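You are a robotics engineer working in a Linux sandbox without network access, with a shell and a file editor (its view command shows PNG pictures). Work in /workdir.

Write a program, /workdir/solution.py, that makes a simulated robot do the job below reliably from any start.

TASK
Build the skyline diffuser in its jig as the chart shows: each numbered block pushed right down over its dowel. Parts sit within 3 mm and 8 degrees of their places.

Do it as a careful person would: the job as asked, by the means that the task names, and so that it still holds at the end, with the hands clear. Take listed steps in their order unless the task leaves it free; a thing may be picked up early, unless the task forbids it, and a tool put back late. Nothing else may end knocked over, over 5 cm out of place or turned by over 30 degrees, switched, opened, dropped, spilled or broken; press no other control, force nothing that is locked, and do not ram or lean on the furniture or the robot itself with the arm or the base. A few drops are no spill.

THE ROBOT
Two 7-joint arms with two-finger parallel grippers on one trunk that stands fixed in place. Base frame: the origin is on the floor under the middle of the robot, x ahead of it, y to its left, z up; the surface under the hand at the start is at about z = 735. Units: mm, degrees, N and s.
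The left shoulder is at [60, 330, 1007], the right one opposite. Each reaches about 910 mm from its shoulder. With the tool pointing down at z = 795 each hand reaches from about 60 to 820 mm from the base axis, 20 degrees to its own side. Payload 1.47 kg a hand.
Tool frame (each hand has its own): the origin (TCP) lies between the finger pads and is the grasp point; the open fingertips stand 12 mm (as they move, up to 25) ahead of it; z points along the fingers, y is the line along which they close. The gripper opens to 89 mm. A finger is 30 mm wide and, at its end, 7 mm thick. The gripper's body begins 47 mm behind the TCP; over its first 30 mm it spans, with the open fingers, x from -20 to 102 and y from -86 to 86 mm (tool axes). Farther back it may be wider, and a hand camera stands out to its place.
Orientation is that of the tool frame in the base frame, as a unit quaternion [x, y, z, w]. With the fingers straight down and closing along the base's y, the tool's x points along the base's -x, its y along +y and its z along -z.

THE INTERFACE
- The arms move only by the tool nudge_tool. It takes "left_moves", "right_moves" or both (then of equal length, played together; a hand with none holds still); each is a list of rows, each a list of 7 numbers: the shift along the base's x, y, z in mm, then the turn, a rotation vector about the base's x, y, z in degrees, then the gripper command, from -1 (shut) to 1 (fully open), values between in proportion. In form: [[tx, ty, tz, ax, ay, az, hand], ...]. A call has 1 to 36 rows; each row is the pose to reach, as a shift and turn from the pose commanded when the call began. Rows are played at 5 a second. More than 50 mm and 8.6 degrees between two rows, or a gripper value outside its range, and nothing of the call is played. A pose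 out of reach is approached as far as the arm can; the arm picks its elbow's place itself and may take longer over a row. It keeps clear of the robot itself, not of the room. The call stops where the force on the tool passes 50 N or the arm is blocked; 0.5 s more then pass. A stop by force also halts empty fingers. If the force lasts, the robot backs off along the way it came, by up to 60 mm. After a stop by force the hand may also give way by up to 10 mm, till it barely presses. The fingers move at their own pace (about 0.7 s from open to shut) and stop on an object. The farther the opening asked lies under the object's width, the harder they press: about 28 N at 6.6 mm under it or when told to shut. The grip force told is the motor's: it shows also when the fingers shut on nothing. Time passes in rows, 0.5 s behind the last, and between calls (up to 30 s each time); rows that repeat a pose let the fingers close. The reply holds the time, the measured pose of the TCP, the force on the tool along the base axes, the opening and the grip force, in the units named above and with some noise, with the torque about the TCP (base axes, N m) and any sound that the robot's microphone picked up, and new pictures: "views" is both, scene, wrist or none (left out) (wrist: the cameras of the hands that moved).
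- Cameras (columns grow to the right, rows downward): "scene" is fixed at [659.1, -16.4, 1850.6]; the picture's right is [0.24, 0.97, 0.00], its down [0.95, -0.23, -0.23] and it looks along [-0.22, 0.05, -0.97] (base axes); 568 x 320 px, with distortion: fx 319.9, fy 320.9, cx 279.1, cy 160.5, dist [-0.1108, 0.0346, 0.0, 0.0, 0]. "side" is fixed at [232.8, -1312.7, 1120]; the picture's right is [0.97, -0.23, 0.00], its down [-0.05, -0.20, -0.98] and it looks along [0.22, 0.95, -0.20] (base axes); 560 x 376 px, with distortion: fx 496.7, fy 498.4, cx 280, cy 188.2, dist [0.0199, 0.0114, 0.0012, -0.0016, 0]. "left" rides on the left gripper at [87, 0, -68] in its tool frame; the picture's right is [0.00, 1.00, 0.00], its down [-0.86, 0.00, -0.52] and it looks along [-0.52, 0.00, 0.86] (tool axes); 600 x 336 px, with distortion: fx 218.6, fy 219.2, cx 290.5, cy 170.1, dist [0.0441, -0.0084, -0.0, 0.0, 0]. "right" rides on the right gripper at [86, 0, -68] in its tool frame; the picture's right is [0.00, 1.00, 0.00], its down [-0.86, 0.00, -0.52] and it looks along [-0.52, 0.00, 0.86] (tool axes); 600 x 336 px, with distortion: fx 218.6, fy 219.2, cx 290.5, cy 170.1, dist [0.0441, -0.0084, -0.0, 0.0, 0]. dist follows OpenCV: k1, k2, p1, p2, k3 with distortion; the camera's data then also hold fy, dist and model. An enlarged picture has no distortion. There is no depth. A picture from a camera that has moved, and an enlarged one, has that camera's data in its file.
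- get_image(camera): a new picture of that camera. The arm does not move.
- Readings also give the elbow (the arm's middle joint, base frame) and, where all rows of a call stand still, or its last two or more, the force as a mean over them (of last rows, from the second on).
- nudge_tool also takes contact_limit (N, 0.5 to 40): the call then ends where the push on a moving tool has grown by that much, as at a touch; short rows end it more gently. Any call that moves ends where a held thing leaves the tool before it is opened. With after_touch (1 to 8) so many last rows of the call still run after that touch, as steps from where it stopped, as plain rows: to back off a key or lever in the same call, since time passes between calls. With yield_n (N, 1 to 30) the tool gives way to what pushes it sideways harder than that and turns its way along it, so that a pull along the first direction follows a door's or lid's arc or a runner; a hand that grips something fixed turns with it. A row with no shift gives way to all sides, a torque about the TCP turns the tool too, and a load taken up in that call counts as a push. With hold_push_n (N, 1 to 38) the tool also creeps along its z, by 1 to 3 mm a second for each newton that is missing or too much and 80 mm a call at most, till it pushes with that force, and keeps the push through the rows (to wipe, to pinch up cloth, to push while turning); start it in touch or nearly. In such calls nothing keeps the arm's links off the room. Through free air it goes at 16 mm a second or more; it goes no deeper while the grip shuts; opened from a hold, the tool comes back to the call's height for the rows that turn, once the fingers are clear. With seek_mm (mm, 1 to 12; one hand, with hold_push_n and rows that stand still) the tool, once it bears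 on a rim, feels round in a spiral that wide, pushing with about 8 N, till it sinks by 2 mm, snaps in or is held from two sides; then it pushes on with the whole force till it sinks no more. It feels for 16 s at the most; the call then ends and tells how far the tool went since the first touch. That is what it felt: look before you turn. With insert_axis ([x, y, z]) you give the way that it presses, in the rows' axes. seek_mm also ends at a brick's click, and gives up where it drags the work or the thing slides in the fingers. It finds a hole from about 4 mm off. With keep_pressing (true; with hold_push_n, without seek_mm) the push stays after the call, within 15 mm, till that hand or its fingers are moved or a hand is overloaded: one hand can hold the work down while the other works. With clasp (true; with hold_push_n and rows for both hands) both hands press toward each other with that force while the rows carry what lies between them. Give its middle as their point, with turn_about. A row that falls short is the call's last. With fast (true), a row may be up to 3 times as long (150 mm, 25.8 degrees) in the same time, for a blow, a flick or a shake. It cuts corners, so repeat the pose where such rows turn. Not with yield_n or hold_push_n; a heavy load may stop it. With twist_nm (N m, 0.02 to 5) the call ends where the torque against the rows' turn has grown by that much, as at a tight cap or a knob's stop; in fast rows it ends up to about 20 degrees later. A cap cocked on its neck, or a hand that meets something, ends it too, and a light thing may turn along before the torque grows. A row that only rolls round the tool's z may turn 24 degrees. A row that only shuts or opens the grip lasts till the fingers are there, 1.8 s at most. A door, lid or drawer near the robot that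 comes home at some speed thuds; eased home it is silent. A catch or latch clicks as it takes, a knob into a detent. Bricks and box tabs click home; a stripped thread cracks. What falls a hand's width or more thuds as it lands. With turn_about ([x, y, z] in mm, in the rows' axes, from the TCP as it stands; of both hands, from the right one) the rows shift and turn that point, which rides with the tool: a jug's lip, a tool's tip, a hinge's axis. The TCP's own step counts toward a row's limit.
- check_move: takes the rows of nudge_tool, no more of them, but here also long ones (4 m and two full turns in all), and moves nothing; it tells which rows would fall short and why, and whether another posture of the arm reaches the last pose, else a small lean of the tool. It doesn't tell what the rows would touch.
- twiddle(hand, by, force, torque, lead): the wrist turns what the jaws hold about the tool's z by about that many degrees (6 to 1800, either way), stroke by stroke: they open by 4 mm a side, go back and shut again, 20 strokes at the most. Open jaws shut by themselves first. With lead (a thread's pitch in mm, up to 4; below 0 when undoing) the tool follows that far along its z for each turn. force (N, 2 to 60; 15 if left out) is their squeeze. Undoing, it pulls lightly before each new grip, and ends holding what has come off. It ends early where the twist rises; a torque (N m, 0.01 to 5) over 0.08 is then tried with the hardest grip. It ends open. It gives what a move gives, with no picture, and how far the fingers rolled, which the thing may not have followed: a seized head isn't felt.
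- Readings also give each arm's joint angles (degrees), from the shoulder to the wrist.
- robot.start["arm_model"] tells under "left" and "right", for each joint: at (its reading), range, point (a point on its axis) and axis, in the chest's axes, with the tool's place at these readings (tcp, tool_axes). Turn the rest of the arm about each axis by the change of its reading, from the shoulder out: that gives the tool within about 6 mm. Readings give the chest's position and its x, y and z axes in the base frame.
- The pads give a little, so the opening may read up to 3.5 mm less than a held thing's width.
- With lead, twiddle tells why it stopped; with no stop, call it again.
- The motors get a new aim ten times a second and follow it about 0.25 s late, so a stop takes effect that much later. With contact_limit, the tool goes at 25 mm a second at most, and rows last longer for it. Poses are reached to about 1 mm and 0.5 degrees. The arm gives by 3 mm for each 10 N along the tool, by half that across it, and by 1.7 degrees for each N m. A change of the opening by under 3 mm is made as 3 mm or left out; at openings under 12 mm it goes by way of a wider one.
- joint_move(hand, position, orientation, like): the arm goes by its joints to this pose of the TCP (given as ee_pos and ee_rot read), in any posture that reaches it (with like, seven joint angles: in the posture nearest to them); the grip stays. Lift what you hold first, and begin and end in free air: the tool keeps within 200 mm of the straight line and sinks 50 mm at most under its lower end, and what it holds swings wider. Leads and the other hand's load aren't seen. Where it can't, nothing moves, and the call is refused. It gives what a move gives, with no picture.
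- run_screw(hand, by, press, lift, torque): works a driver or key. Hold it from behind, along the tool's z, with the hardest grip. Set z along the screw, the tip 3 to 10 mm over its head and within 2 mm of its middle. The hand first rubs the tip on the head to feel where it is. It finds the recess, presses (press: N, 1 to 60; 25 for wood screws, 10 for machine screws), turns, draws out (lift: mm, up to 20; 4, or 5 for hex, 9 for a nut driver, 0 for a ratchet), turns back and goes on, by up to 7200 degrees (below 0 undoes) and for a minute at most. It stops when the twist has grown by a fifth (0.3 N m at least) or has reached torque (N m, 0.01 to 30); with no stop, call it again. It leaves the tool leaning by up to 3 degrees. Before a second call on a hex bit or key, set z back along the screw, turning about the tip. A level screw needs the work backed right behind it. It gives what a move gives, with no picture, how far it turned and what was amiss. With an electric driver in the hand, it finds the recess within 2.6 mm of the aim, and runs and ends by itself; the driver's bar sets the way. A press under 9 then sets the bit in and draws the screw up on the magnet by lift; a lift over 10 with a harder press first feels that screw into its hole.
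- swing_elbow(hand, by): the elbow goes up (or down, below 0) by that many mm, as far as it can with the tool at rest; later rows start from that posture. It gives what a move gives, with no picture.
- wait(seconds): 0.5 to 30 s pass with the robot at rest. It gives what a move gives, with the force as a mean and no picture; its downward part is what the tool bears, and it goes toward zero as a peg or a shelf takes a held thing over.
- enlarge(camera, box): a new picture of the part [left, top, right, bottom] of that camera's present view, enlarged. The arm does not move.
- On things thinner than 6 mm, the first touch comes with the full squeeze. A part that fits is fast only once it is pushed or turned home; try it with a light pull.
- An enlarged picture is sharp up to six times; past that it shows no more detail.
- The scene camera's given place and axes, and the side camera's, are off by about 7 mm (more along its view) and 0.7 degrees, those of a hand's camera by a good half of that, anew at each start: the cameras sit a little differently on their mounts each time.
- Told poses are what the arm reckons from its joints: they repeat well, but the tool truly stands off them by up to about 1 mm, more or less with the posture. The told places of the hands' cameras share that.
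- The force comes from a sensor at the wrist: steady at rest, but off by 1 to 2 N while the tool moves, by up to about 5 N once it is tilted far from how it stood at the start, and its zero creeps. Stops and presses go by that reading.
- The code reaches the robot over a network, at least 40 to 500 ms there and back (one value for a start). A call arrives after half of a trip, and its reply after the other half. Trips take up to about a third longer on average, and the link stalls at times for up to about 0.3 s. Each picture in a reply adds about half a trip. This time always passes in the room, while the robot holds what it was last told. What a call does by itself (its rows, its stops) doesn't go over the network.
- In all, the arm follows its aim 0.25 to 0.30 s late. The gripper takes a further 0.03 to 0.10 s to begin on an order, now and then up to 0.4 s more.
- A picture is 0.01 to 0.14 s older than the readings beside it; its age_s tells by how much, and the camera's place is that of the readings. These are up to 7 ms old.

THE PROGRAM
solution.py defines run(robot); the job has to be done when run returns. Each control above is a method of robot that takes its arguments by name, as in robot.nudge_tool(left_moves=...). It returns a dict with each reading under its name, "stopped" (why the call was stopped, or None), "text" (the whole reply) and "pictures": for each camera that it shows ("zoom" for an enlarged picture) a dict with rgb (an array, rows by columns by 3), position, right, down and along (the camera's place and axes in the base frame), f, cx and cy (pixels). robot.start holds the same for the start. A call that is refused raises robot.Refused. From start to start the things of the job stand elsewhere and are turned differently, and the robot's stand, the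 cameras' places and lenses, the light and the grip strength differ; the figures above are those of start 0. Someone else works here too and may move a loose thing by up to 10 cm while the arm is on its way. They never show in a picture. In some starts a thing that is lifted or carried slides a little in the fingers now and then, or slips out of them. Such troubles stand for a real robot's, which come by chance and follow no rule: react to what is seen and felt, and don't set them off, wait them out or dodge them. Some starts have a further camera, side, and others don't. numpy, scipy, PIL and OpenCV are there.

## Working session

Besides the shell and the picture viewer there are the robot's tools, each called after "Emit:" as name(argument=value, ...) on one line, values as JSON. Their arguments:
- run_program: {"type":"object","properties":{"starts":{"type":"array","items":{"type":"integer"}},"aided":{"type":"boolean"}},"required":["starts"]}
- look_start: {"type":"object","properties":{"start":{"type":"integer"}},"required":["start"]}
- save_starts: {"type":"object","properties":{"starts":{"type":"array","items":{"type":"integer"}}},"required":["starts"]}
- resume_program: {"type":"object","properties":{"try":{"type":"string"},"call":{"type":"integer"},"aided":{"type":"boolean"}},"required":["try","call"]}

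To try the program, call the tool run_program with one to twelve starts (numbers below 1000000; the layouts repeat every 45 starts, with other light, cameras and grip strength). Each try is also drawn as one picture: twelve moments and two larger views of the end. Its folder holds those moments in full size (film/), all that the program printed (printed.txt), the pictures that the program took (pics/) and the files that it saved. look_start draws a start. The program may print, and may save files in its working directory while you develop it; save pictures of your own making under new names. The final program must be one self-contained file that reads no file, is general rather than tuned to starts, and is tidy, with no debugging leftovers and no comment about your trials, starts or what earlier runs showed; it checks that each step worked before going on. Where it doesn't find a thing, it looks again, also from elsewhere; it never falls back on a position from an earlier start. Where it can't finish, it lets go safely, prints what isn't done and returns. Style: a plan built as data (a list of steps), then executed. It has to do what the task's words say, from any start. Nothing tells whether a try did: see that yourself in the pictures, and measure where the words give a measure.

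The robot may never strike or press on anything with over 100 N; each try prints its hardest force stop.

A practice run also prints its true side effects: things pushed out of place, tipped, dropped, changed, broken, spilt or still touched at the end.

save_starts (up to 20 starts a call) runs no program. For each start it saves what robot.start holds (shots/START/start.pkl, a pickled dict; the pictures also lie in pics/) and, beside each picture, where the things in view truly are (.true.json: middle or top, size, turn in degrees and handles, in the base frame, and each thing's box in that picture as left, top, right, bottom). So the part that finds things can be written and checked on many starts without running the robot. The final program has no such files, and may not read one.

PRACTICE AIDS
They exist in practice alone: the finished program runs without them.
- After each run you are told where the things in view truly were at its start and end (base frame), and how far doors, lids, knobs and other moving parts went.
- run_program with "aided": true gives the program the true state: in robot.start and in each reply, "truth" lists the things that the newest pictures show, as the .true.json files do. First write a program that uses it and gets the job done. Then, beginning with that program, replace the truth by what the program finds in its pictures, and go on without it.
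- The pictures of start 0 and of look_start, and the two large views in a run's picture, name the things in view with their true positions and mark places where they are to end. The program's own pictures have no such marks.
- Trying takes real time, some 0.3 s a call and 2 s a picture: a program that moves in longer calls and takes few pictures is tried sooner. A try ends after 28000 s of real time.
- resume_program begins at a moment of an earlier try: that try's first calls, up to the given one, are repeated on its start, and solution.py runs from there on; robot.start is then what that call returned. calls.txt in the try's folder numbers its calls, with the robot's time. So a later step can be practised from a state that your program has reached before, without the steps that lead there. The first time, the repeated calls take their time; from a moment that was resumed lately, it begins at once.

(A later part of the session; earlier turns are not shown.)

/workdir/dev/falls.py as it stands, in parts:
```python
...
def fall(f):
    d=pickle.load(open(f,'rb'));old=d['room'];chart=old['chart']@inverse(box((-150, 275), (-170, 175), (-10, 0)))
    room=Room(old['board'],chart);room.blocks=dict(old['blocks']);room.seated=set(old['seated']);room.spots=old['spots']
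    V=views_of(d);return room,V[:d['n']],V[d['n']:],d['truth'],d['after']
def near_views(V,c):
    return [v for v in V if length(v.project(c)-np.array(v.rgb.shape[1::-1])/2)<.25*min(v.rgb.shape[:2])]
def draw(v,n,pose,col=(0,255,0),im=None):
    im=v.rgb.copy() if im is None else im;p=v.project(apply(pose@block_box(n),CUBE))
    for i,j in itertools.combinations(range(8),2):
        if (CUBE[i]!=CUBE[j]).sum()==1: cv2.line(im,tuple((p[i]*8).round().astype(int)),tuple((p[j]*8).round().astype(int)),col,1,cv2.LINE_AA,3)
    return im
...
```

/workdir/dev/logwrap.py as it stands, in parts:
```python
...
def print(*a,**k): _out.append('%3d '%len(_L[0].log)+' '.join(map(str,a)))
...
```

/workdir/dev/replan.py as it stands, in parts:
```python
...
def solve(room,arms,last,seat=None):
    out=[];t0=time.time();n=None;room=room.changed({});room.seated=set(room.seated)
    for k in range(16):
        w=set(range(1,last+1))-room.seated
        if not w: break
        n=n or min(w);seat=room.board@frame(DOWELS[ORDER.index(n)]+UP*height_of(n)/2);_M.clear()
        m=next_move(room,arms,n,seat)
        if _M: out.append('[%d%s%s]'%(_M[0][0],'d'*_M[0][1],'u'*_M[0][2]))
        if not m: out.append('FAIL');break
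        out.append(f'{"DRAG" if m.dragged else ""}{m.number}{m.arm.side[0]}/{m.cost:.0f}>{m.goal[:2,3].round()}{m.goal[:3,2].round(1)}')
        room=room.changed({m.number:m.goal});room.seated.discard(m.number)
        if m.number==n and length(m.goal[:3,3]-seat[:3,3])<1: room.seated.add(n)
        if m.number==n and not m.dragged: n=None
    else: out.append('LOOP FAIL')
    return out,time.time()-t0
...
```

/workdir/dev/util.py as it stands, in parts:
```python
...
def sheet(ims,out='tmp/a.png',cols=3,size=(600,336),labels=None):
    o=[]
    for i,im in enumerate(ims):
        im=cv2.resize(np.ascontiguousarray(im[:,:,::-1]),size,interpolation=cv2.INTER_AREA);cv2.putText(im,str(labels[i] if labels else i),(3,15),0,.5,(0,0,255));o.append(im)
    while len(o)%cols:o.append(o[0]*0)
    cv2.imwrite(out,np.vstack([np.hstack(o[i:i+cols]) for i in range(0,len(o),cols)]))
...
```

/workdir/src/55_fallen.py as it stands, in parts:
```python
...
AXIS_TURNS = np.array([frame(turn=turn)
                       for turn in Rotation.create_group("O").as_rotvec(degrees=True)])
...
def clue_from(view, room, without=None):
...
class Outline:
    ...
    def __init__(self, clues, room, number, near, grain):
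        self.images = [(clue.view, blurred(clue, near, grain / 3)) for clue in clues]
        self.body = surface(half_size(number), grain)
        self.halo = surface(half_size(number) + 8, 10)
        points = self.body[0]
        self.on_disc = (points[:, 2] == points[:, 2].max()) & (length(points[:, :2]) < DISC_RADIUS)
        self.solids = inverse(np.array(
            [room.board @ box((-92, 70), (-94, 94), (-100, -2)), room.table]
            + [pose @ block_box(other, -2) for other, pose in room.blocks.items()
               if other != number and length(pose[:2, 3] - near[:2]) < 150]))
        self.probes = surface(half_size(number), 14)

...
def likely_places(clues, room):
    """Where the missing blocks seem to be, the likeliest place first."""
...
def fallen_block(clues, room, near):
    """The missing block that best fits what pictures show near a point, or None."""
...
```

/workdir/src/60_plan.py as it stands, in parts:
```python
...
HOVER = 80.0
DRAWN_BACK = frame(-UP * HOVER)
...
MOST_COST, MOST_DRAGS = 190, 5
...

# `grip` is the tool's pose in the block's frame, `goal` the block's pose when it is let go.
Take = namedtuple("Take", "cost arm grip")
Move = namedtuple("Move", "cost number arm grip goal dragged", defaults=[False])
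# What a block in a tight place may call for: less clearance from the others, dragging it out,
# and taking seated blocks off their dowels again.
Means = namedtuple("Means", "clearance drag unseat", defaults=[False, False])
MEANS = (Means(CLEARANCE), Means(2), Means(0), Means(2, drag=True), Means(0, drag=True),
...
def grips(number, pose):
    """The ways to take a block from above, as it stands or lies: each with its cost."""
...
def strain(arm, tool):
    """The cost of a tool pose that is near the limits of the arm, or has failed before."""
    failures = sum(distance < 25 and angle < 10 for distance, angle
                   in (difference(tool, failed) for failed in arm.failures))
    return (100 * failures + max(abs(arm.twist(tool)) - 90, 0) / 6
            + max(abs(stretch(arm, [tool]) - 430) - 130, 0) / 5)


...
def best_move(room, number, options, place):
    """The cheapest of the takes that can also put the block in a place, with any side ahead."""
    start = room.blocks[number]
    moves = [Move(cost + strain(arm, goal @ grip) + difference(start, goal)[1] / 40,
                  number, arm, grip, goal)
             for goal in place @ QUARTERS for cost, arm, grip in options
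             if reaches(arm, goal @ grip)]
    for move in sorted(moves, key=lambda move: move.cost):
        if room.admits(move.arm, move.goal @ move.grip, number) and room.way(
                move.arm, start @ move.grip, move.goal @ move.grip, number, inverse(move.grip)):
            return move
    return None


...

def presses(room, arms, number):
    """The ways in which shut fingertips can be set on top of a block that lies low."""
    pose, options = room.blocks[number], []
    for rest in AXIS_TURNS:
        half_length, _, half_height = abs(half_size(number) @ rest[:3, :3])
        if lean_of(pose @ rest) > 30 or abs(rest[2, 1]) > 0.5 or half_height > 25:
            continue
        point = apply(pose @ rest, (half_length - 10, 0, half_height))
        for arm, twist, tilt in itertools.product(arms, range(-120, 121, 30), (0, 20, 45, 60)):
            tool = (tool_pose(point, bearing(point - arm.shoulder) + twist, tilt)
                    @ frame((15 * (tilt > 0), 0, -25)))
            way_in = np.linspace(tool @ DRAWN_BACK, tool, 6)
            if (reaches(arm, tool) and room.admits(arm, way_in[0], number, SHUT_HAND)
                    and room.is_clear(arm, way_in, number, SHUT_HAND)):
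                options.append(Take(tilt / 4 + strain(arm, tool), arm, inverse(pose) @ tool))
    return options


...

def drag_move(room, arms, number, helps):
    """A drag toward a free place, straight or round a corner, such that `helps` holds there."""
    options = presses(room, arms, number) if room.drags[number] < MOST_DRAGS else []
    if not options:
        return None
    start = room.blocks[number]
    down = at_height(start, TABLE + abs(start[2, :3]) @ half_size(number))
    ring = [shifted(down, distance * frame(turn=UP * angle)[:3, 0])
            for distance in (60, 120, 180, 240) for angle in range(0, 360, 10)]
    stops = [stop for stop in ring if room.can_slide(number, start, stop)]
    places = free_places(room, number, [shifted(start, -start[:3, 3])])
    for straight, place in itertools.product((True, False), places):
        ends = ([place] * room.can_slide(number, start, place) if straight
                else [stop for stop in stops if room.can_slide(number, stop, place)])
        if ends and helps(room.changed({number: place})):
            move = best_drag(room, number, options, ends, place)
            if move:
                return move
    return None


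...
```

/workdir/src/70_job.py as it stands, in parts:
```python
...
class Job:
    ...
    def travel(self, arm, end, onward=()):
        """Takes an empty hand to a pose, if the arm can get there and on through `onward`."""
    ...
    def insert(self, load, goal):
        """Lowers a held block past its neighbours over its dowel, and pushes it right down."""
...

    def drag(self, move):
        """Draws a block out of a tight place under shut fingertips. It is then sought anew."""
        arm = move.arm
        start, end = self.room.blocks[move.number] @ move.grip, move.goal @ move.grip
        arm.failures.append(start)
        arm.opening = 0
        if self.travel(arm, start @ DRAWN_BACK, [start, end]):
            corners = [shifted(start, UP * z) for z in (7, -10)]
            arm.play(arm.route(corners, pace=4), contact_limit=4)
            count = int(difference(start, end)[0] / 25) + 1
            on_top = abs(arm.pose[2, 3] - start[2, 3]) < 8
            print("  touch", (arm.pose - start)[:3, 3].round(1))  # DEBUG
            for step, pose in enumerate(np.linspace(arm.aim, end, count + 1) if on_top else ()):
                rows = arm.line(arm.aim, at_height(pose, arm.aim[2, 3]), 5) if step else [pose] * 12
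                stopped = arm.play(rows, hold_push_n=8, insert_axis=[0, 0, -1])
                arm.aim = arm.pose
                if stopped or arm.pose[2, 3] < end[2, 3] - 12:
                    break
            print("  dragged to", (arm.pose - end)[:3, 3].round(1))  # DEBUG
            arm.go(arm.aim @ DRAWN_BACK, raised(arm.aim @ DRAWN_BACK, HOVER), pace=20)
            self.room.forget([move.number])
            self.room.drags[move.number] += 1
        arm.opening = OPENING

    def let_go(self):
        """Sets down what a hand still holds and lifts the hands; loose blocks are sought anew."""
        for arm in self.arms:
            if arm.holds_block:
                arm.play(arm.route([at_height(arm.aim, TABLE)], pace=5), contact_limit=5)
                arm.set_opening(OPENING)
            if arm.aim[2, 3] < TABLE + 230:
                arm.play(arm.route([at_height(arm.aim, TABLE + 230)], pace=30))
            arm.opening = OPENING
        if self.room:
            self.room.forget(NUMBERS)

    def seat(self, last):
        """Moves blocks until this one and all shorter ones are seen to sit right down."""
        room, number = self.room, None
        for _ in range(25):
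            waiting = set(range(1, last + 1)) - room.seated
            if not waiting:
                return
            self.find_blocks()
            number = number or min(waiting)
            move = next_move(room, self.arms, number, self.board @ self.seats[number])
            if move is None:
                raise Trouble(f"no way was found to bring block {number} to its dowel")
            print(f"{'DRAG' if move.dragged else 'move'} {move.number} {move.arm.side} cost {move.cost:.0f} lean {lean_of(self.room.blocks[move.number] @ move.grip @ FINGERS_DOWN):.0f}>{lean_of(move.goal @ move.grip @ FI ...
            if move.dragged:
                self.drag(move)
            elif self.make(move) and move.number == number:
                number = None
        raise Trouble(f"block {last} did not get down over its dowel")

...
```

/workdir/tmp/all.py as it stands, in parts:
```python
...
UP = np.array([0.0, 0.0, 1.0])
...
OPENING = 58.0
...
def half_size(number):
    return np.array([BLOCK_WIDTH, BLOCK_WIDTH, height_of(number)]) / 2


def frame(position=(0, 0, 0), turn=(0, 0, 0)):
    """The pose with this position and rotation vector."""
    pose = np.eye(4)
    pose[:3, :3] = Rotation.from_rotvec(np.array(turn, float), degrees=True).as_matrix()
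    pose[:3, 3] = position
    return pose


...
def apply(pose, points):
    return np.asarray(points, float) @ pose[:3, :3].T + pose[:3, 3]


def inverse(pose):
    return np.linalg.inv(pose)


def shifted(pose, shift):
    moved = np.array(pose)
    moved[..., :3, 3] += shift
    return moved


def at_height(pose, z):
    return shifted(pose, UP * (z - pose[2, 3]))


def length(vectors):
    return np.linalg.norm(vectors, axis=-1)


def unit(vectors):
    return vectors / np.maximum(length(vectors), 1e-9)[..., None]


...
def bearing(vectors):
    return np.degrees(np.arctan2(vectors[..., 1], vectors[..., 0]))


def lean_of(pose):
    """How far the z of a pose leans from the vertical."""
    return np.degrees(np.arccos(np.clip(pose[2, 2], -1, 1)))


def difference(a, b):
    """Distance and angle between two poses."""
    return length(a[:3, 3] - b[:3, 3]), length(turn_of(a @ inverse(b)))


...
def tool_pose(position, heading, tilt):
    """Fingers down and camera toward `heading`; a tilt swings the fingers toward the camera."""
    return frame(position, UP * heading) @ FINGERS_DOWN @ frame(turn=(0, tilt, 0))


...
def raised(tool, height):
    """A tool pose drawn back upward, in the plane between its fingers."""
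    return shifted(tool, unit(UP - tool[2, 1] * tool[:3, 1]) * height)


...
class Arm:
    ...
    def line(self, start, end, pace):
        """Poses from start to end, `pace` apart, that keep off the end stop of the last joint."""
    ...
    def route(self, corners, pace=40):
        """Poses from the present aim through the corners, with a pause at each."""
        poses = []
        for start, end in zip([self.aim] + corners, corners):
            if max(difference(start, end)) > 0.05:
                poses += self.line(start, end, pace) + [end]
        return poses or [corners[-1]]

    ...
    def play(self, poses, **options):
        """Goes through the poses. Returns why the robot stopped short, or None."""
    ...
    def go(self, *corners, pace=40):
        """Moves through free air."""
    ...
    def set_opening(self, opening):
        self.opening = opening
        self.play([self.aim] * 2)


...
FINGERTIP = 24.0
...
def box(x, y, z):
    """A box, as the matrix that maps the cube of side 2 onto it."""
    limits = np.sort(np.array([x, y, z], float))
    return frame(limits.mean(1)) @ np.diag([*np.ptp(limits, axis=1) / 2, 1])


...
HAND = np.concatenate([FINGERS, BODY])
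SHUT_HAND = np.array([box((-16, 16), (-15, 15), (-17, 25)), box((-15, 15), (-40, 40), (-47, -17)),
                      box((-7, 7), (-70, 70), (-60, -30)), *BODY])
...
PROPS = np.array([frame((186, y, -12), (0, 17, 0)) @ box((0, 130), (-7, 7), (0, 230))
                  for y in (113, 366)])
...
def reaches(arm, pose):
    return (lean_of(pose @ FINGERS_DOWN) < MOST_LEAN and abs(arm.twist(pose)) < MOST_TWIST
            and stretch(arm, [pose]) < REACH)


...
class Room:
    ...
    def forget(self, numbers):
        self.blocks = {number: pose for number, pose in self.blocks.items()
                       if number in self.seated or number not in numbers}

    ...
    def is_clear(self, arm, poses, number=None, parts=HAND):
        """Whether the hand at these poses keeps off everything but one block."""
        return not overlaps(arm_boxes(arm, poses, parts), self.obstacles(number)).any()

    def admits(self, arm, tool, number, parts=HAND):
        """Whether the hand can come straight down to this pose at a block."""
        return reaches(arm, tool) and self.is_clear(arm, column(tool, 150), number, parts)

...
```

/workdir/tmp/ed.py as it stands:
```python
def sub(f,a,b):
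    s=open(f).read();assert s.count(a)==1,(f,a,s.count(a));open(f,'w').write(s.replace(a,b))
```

```bash
cd /workdir; python3 - <<'EOF'
import sys;sys.path.insert(0,'tmp')
from ed import sub
f='src/60_plan.py'
s=open(f).read()
a=s.index('def presses(');b=s.index('def drag_move(')
s=s[:a]+'''def presses(room, arm, number):
    """The ways to set shut fingertips on top of a block that lies low: each with its cost."""
    pose = room.blocks[number]
    for rest in AXIS_TURNS:
        half_length, _, half_height = abs(half_size(number) @ rest[:3, :3])
        if lean_of(pose @ rest) > 30 or abs(rest[2, 1]) > 0.5 or half_height > 25:
            continue
        point = apply(pose @ rest, (half_length - 10, 0, half_height))
        for twist, tilt in itertools.product(range(-120, 121, 30), (0, 20, 45, 60)):
            tool = (tool_pose(point, bearing(point - arm.shoulder) + twist, tilt)
                    @ frame((15 * (tilt > 0), 0, -25)))
            yield 45 + tilt / 4, inverse(pose) @ tool


def holds(room, arms, number):
    """The ways in which a hand can get at a block, along its fingers, to drag it."""
    pose, options = room.blocks[number], []
    for arm in arms:
        for manner, ways in (("pull", grips(number, pose)), ("wipe", presses(room, arm, number))):
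            for cost, grip in ways:
                way_in = np.linspace(pose @ grip @ DRAWN_BACK, pose @ grip, 6)
                if (reaches(arm, way_in[-1]) and room.admits(arm, way_in[0], number, SHAPES[manner])
                        and room.is_clear(arm, way_in, number, SHAPES[manner])):
                    options.append(Take(cost + strain(arm, way_in[-1]), arm, grip, manner))
    return options


def best_drag(room, number, options, ends, place):
    """The cheapest drag of a block to one of some poses, on its way to a place."""
    start, moves = room.blocks[number], []
    for end, (cost, arm, grip, manner) in itertools.product(ends, options):
        way, rest_of_way = (end - start)[:3, 3], (place - end)[:3, 3]
        leads = unit(start[:3, :3] @ apply(grip, (0, 0, FINGERTIP))) @ unit(way)
        moves.append(Move(cost + length(way) / 10 + length(rest_of_way) / 6 - 10 * leads,
                          number, arm, grip, end, manner))
    for move in sorted(moves, key=lambda move: move.cost):
        track, shape = np.linspace(start, move.goal, 15) @ move.grip, SHAPES[move.manner]
        if (move.cost < MOST_COST and room.admits(move.arm, track[-1], number, shape)
                and room.is_clear(move.arm, [*track, track[-1] @ DRAWN_BACK], number, shape)):
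            return move
    return None


'''+s[b:]
open(f,'w').write(s)
sub(f,'options = presses(room, arms, number) if','options = holds(room, arms, number) if')
sub(f,'''# `grip` is the tool's pose in the block's frame, `goal` the block's pose when it is let go.
Take = namedtuple("Take", "cost arm grip")
Move = namedtuple("Move", "cost number arm grip goal dragged", defaults=[False])
''','''# `grip` is the tool's pose in the block's frame, `goal` the block's pose when it is let go.
# The `manner` is to carry it, to pull it by one end, or to wipe it along under shut fingertips.
Take = namedtuple("Take", "cost arm grip manner", defaults=["carry"])
Move = namedtuple("Move", "cost number arm grip goal manner", defaults=["carry"])
SHAPES = {"pull": HAND, "wipe": SHUT_HAND}
''')
sub(f,"for cost, arm, grip in options\n","for cost, arm, grip, _ in options\n")
f='src/70_job.py'
s=open(f).read()
a=s.index('    def drag(self');b=s.index('    def let_go(')
s=s[:a]+'''    @staticmethod
    def pull(arm, start, end):
        """Grips a block, and draws it along just over the table."""
        if not arm.play(arm.route([start], pace=5), contact_limit=8):
            arm.set_opening(0)
            corners = [at_height(pose, start[2, 3] + 3) for pose in (start, end)]
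            if arm.holds_block and not arm.play(arm.route(corners, pace=5), contact_limit=12):
                arm.play(arm.route([end], pace=4), contact_limit=5)
            arm.set_opening(OPENING)

    @staticmethod
    def wipe(arm, start, end):
        """Presses shut fingertips on a block, and draws it along as long as they stay on it."""
        arm.play(arm.route([shifted(start, UP * z) for z in (7, -10)], pace=4), contact_limit=4)
        if abs(arm.pose[2, 3] - start[2, 3]) > 8:
            return
        count = int(difference(start, end)[0] / 25) + 2
        for step, pose in enumerate(np.linspace(arm.aim, end, count)):
            rows = arm.line(arm.aim, at_height(pose, arm.aim[2, 3]), 5) if step else [pose] * 12
            stopped = arm.play(rows, hold_push_n=6, insert_axis=[0, 0, -1])
            arm.aim = arm.pose
            if stopped or arm.pose[2, 3] < end[2, 3] - 12:
                return

    def drag(self, move):
        """Draws a block out of a tight place. It is then sought anew."""
        arm, room = move.arm, self.room
        start, end = room.blocks[move.number] @ move.grip, move.goal @ move.grip
        draw, arm.opening = (self.pull, OPENING) if move.manner == "pull" else (self.wipe, 0)
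        arm.failures.append(start)
        if self.travel(arm, start @ DRAWN_BACK, [start, end]):
            draw(arm, start, end)
            print("  dragged to", (arm.pose - end)[:3, 3].round(1))  # DEBUG
            arm.go(arm.aim @ DRAWN_BACK, raised(arm.aim @ DRAWN_BACK, HOVER), pace=20)
            room.forget([move.number])
            room.drags[move.number] += 1
        arm.opening = OPENING

'''+s[b:]
s=s.replace("{'DRAG' if move.dragged else 'move'}","{'move' if move.manner == 'carry' else 'DRAG ' + move.manner}").replace("            if move.dragged:\n",'            if move.manner != "carry":\n')
open(f,'w').write(s)
sub('src/55_fallen.py','''            [room.board @ box((-92, 70), (-94, 94), (-100, -2)), room.table]
''','''            [room.board @ box((-92, 70), (-94, 94), (-100, -2)), room.table, *room.board @ PROPS]
''')
s=open('dev/replan.py').read().replace('{"DRAG" if m.dragged else ""}','{m.manner.replace("carry","")}').replace('not m.dragged','m.manner=="carry"');open('dev/replan.py','w').write(s)
EOF
export OMP_NUM_THREADS=1; python3 dev/replan.py runs/026_start135/fallen451.pkl runs/026_start138/fallen{250,354}.pkl runs/025_start131/fallen451.pkl runs/023_start120/fallen547.pkl runs/025_start133/fallen505.pkl
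cat > tmp/t25.py <<'EOF'
import sys;sys.path.insert(0,'dev')
from falls import *
room,far,close,T,after=fall('runs/026_start131/fallen367.pkl')
c=np.array(T[11]['centre']);V=near_views(close,c);print(len(close),len(V))
cl=[clue_from(v,room) for v in close]
g=fallen_block(cl,room,likely_places([clue_from(v,room) for v in far],room)[0]);print(g.pose[:3,3]-c)
sheet([draw(v,11,g.pose) for v in close]+[np.uint8(np.dstack([k.wood*127+127]*3)) for k in cl],cols=len(close))
EOF
python3 tmp/t25.py
```

```text
026_start135/fallen451.pkl 10 3s [2d] pull10l/34>[429. 192.][-1.  -0.1 -0. ] 10r/18>[429. 192.][0. 0. 1.] 10l/1>[516. -40.][0. 0. 1.]
026_start138/fallen250.pkl 9 2s [2d] pull9l/49>[522. 356.][-1.  0. -0.] 9l/22>[522. 356.][0. 0. 1.] 9l/13>[708.  44.][0. 0. 1.]
026_start138/fallen354.pkl 9 2s [2d] pull9l/51>[522. 356.][-1. -0. -0.] 9l/22>[522. 356.][0. 0. 1.] 9l/13>[708.  44.][0. 0. 1.]
025_start131/fallen451.pkl 10 4s [2d] wipe10l/92>[426. 176.][-1.  0. -0.] 10r/18>[466. 176.][0. 0. 1.] 10r/3>[617. -39.][0. 0. 1.]
023_start120/fallen547.pkl 11 3s [2d] wipe11l/75>[478. 340.][0.8 0.6 0. ] 11l/13>[478. 340.][0. 0. 1.] 11l/8>[517. -82.][0. 0. 1.]
025_start133/fallen505.pkl 9 3s [2d] pull9l/47>[530. 297.][-1.   0.2  0. ] 9l/20>[432. 249.][0. 0. 1.] 9l/3>[609.  -6.][0. 0. 1.]
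3 2
  fit 11 [834.5 404.6 757.2] [-1.  -0.1 -0. ] up [ 0.1  1.  -0. ] shares 0.85 0.01 0.03
[ 0.5 -0.4 -0.8]
```

View /workdir/tmp/a.png

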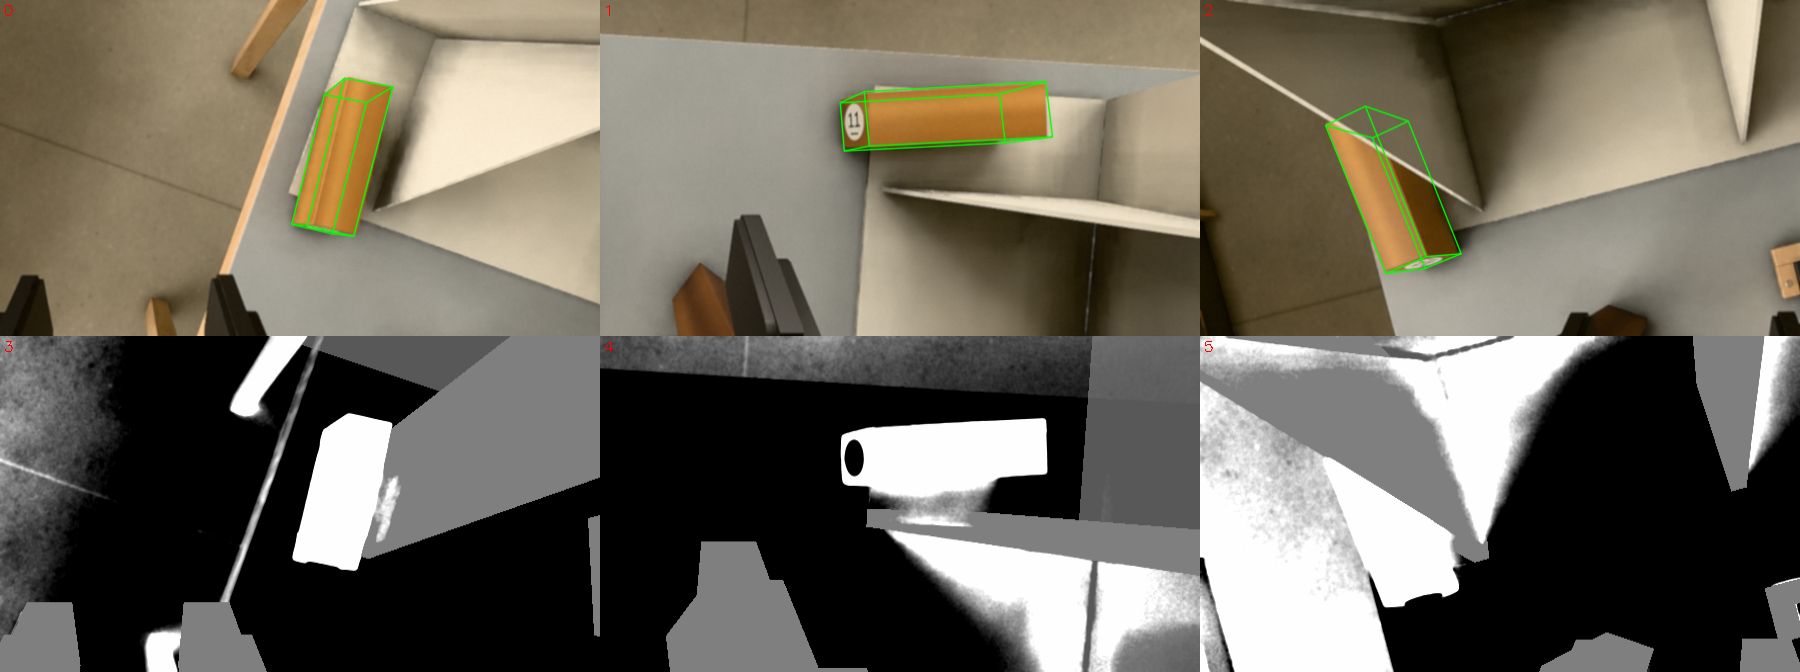

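```bash
cd /workdir && wc -l src/*.py && cat dev/build.sh dev/clean.sh && cat src/60_plan.py
```

```text
  249 src/10_core.py
   67 src/20_view.py
   79 src/30_board.py
  142 src/40_disc.py
   40 src/45_chart.py
   20 src/47_held.py
  210 src/50_room.py
  227 src/55_fallen.py
  248 src/60_plan.py
  517 src/70_job.py
 1799 total
#!/bin/bash
# usage: build.sh [prob count]
cd /workdir; cat src/*.py dev/logwrap.py | sed "s/^_DROPS=(0.0,0,0)/_DROPS=(${1:-0.0},${2:-0},${3:-0})/;s/^_LATE=99/_LATE=${4:-99}/;s/^_SIGN=0/_SIGN=${5:-0}/" > solution.py; python3 -m py_compile solution.py && echo built
#!/bin/bash
cd /workdir; cat src/*.py | grep -v "# DEBUG" > solution.py; python3 -m py_compile solution.py && echo built; python3 -m pyflakes solution.py 2>/dev/null; awk 'length>100' solution.py | wc -l


# ---------------------------------------------------------------------------- choosing moves

TILTS = (0, 15, -15, 30, -30, 45, -45, 60)
DEPTHS = {34: 0, 24: 7, 15: 25}     # how far the fingers reach under a block's top, and its cost
HOVER = 80.0
DRAWN_BACK = frame(-UP * HOVER)
EYE = (87, 0, -68)
MOST_COST, MOST_DRAGS = 190, 5
QUARTERS = [frame(turn=UP * angle) for angle in (0, 90, 180, 270)]
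# How a block may be put down on its way to its seat, from the last stage back: upright, lying
# with its number toward the robot, and lying as it comes from standing on its head.
STAGES = [[frame(turn=UP * yaw) @ frame(turn=(0, pitch, 0)) for yaw in yaws] for pitch, yaws in (
    (0, (0, 45)), (90, (180, 135, -135, 90, -90)), (90, (90, -90, 45, -45, 0)))]

# `grip` is the tool's pose in the block's frame, `goal` the block's pose when it is let go.
# The `manner` is to carry it, to pull it by one end, or to wipe it along under shut fingertips.
Take = namedtuple("Take", "cost arm grip manner", defaults=["carry"])
Move = namedtuple("Move", "cost number arm grip goal manner", defaults=["carry"])
SHAPES = {"pull": HAND, "wipe": SHUT_HAND}
# What a block in a tight place may call for: less clearance from the others, dragging it out,
# and taking seated blocks off their dowels again.
Means = namedtuple("Means", "clearance drag unseat", defaults=[False, False])
MEANS = (Means(CLEARANCE), Means(2), Means(0), Means(2, drag=True), Means(0, drag=True),
         Means(2, unseat=True), Means(0, drag=True, unseat=True))


def grips(number, pose):
    """The ways to take a block from above, as it stands or lies: each with its cost."""
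    for rest in AXIS_TURNS:
        if lean_of(pose @ rest) > 55 or abs(rest[2, 1]) > 0.5:
            continue
        half_length, _, half_height = abs(half_size(number) @ rest[:3, :3])
        for tilt, depth in itertools.product(TILTS, DEPTHS):
            ahead, under = abs(frame(turn=(0, tilt, 0))[::2, ::2]) @ (PAD_HALF_WIDTH, FINGERTIP / 2)
            offsets = [0, half_length - 18, 18 - half_length] if half_length > 21 else [0]
            if half_length < 21 and abs(tilt) >= 30:
                offsets.append(np.sign(tilt) * (half_length - ahead - 6.5))
            for offset in offsets:
                grip = (rest @ tool_pose((offset, 0, half_height - depth + under), 0, tilt)
                        @ frame((0, 0, -FINGERTIP / 2)))
                if not overlaps(grip @ BODY, block_box(number, 3)[None]).any():
                    cost = DEPTHS[depth] + abs(tilt - 5) / 4 + 20 * (tilt > 45) + abs(offset) / 5
                    yield cost, grip


def strain(arm, tool):
    """The cost of a tool pose that is near the limits of the arm, or has failed before."""
    failures = sum(distance < 25 and angle < 10 for distance, angle
                   in (difference(tool, failed) for failed in arm.failures))
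    return (100 * failures + max(abs(arm.twist(tool)) - 90, 0) / 6
            + max(abs(stretch(arm, [tool]) - 430) - 130, 0) / 5)


def shows_disc(grip, number):
    """Whether the hand's camera faces the disc of the block that it holds."""
    return unit(apply(grip, EYE) - UP * height_of(number) / 2)[2] > 0.25


def takes(room, arms, number):
    """The ways in which a block can be taken where it is."""
    pose, options = room.blocks[number], []
    if room.under_sign(number):
        return options
    for (cost, grip), arm in itertools.product(grips(number, pose), arms):
        tool = pose @ grip
        if room.admits(arm, tool, number) and stretch(arm, [raised(tool, HOVER)]) < REACH:
            blind = any(room.hides(number, apply(raised(tool, z), EYE)) for z in (0, HOVER))
            options.append(Take(cost + strain(arm, tool) + 40 * blind, arm, grip))
    return options


def best_move(room, number, options, place):
    """The cheapest of the takes that can also put the block in a place, with any side ahead."""
    start = room.blocks[number]
    moves = [Move(cost + strain(arm, goal @ grip) + difference(start, goal)[1] / 40,
                  number, arm, grip, goal)
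             for goal in place @ QUARTERS for cost, arm, grip, _ in options
             if reaches(arm, goal @ grip)]
    for move in sorted(moves, key=lambda move: move.cost):
        if room.admits(move.arm, move.goal @ move.grip, number) and room.way(
                move.arm, start @ move.grip, move.goal @ move.grip, number, inverse(move.grip)):
            return move
    return None


def free_places(room, number, rests):
    """Poses on the free table for a block that is turned as one of `rests`, the best first."""
    others = [pose[:2, 3] for other, pose in room.blocks.items() if other != number]
    obstacles = room.obstacles(number)[1:]
    places = []
    for spot, (rank, rest) in itertools.product(room.spots, enumerate(rests)):
        place = shifted(rest, spot + UP * (abs(rest[2, :3]) @ half_size(number)))
        if not overlaps(place @ block_box(number, 20)[None], obstacles).any():
            elbow_room = min([length(spot[:2] - other) for other in others] + [150])
            way = length(spot[:2] - room.blocks[number][:2, 3])
            places.append((way / 4 + abs(spot[0] - 480) / 3 - elbow_room + 8 * rank, rank, place))
    chosen = []
    for _, rank, place in sorted(places, key=lambda entry: entry[0]):
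        if all(rank != other_rank or length((place - other)[:3, 3]) > 60
               for other_rank, other in chosen):
            chosen.append((rank, place))
    return [place for _, place in chosen]


def aside_move(room, number, options, rests, helps):
    """A move to a free place on the table, such that `helps` holds for the room after it."""
    options = [option for option in options if any(
        lean_of(rest @ quarter @ option.grip @ FINGERS_DOWN) < MOST_LEAN
        for rest in rests for quarter in QUARTERS)]
    places = free_places(room, number, rests) if options else []
    moves = (best_move(room, number, options, place) for place in places)
    return next((move for move in itertools.islice(filter(None, moves), 8)
                 if move.cost < MOST_COST and helps(room.changed({number: move.goal}))), None)


def own_move(room, arms, number, seat, stages=len(STAGES)):
    """The next move of a block toward its seat: straight there, or to where it is taken anew."""
    options, move = takes(room, arms, number), None
    if lean_of(room.blocks[number]) < 4:
        move = best_move(room, number, [option for option in options
                                        if shows_disc(option.grip, number)], seat)
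    for stage, rests in enumerate(STAGES[:stages]):
        if move and move.cost < MOST_COST:
            return move
        move = aside_move(room, number, options, rests,
                          lambda after: own_move(after, arms, number, seat, stage))
    return move if move and move.cost < MOST_COST else None


def presses(room, arm, number):
    """The ways to set shut fingertips on top of a block that lies low: each with its cost."""
    pose = room.blocks[number]
    for rest in AXIS_TURNS:
        half_length, _, half_height = abs(half_size(number) @ rest[:3, :3])
        if lean_of(pose @ rest) > 30 or abs(rest[2, 1]) > 0.5 or half_height > 25:
            continue
        point = apply(pose @ rest, (half_length - 10, 0, half_height))
        for twist, tilt in itertools.product(range(-120, 121, 30), (0, 20, 45, 60)):
            tool = (tool_pose(point, bearing(point - arm.shoulder) + twist, tilt)
                    @ frame((15 * (tilt > 0), 0, -25)))
            yield 45 + tilt / 4, inverse(pose) @ tool


def holds(room, arms, number):
    """The ways in which a hand can get at a block, along its fingers, to drag it."""
    pose, options = room.blocks[number], []
    for arm in arms:
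        for manner, ways in (("pull", grips(number, pose)), ("wipe", presses(room, arm, number))):
            for cost, grip in ways:
                way_in = np.linspace(pose @ grip @ DRAWN_BACK, pose @ grip, 6)
                if (reaches(arm, way_in[-1]) and room.admits(arm, way_in[0], number, SHAPES[manner])
                        and room.is_clear(arm, way_in, number, SHAPES[manner])):
                    options.append(Take(cost + strain(arm, way_in[-1]), arm, grip, manner))
    return options


def best_drag(room, number, options, ends, place):
    """The cheapest drag of a block to one of some poses, on its way to a place."""
    start, moves = room.blocks[number], []
    for end, (cost, arm, grip, manner) in itertools.product(ends, options):
        way, rest_of_way = (end - start)[:3, 3], (place - end)[:3, 3]
        leads = unit(start[:3, :3] @ apply(grip, (0, 0, FINGERTIP))) @ unit(way)
        moves.append(Move(cost + length(way) / 10 + length(rest_of_way) / 6 - 10 * leads,
                          number, arm, grip, end, manner))
    for move in sorted(moves, key=lambda move: move.cost):
        track, shape = np.linspace(start, move.goal, 15) @ move.grip, SHAPES[move.manner]
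        if (move.cost < MOST_COST and room.admits(move.arm, track[-1], number, shape)
                and room.is_clear(move.arm, [*track, track[-1] @ DRAWN_BACK], number, shape)):
            return move
    return None


def drag_move(room, arms, number, helps):
    """A drag toward a free place, straight or round a corner, such that `helps` holds there."""
    options = holds(room, arms, number) if room.drags[number] < MOST_DRAGS else []
    if not options:
        return None
    start = room.blocks[number]
    down = at_height(start, TABLE + abs(start[2, :3]) @ half_size(number))
    ring = [shifted(down, distance * frame(turn=UP * angle)[:3, 0])
            for distance in (60, 120, 180, 240) for angle in range(0, 360, 10)]
    stops = [stop for stop in ring if room.can_slide(number, start, stop)]
    places = free_places(room, number, [shifted(start, -start[:3, 3])])
    for straight, place in itertools.product((True, False), places):
        ends = ([place] * room.can_slide(number, start, place) if straight
                else [stop for stop in stops if room.can_slide(number, stop, place)])
        if ends and helps(room.changed({number: place})):
            move = best_drag(room, number, options, ends, place)
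            if move:
                return move
    return None


def direct_move(room, arms, number, seat, means):
    """The next move of a block toward its seat, if there is room for it and the hand there."""
    def onward(after):
        return own_move(after, arms, number, seat)

    there = room.changed({number: seat})
    seatable = room.has_room(number, seat) and any(
        shows_disc(option.grip, number) for option in takes(there, arms, number))
    return seatable and (onward(room) or means.drag and drag_move(room, arms, number, onward))


def removable(room, arms, numbers):
    """Whether these blocks can be taken away, one after the other."""
    for number in numbers:
        if takes(room, arms, number):
            return removable(room.without([number]), arms, numbers - {number})
    return not numbers


def clearing_move(room, arms, number, seat, means):
    """A move of one of the fewest blocks that leave another one no room."""
    def frees(after, others):
        return direct_move(after.without(others), arms, number, seat, means)

    def distance(other):
        return min(length((room.blocks[other] - pose)[:2, 3]) for pose in (start, seat))

    start = room.blocks[number]
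    loose = sorted(set(room.blocks) - room.seated - {number}, key=distance)
    seated = sorted(room.seated, key=lambda other: difference(room.blocks[other], start)[0])
    near = loose[:2] + seated[:6] if means.unseat else loose[:5]
    for count in (1, 2, 3, 4) if frees(room, near) else ():
        for others in map(set, itertools.combinations(near, count)):
            if not (removable(room, arms, others) and frees(room, others)):
                continue
            for other, rests in itertools.product(others, STAGES):
                move = aside_move(room, other, takes(room, arms, other), rests,
                                  lambda after: frees(after, others - {other}))
                if move:
                    return move
    return None


def next_move(room, arms, number, seat):
    """The next move for a block, by the gentlest means that will do, or None."""
    for means in MEANS:
        room.clearance = means.clearance
        move = (direct_move(room, arms, number, seat, means)
                or clearing_move(room, arms, number, seat, means))
        if move:
            if means != MEANS[0]: print("  MEANS", tuple(means))  # DEBUG
            return move
    return None
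```

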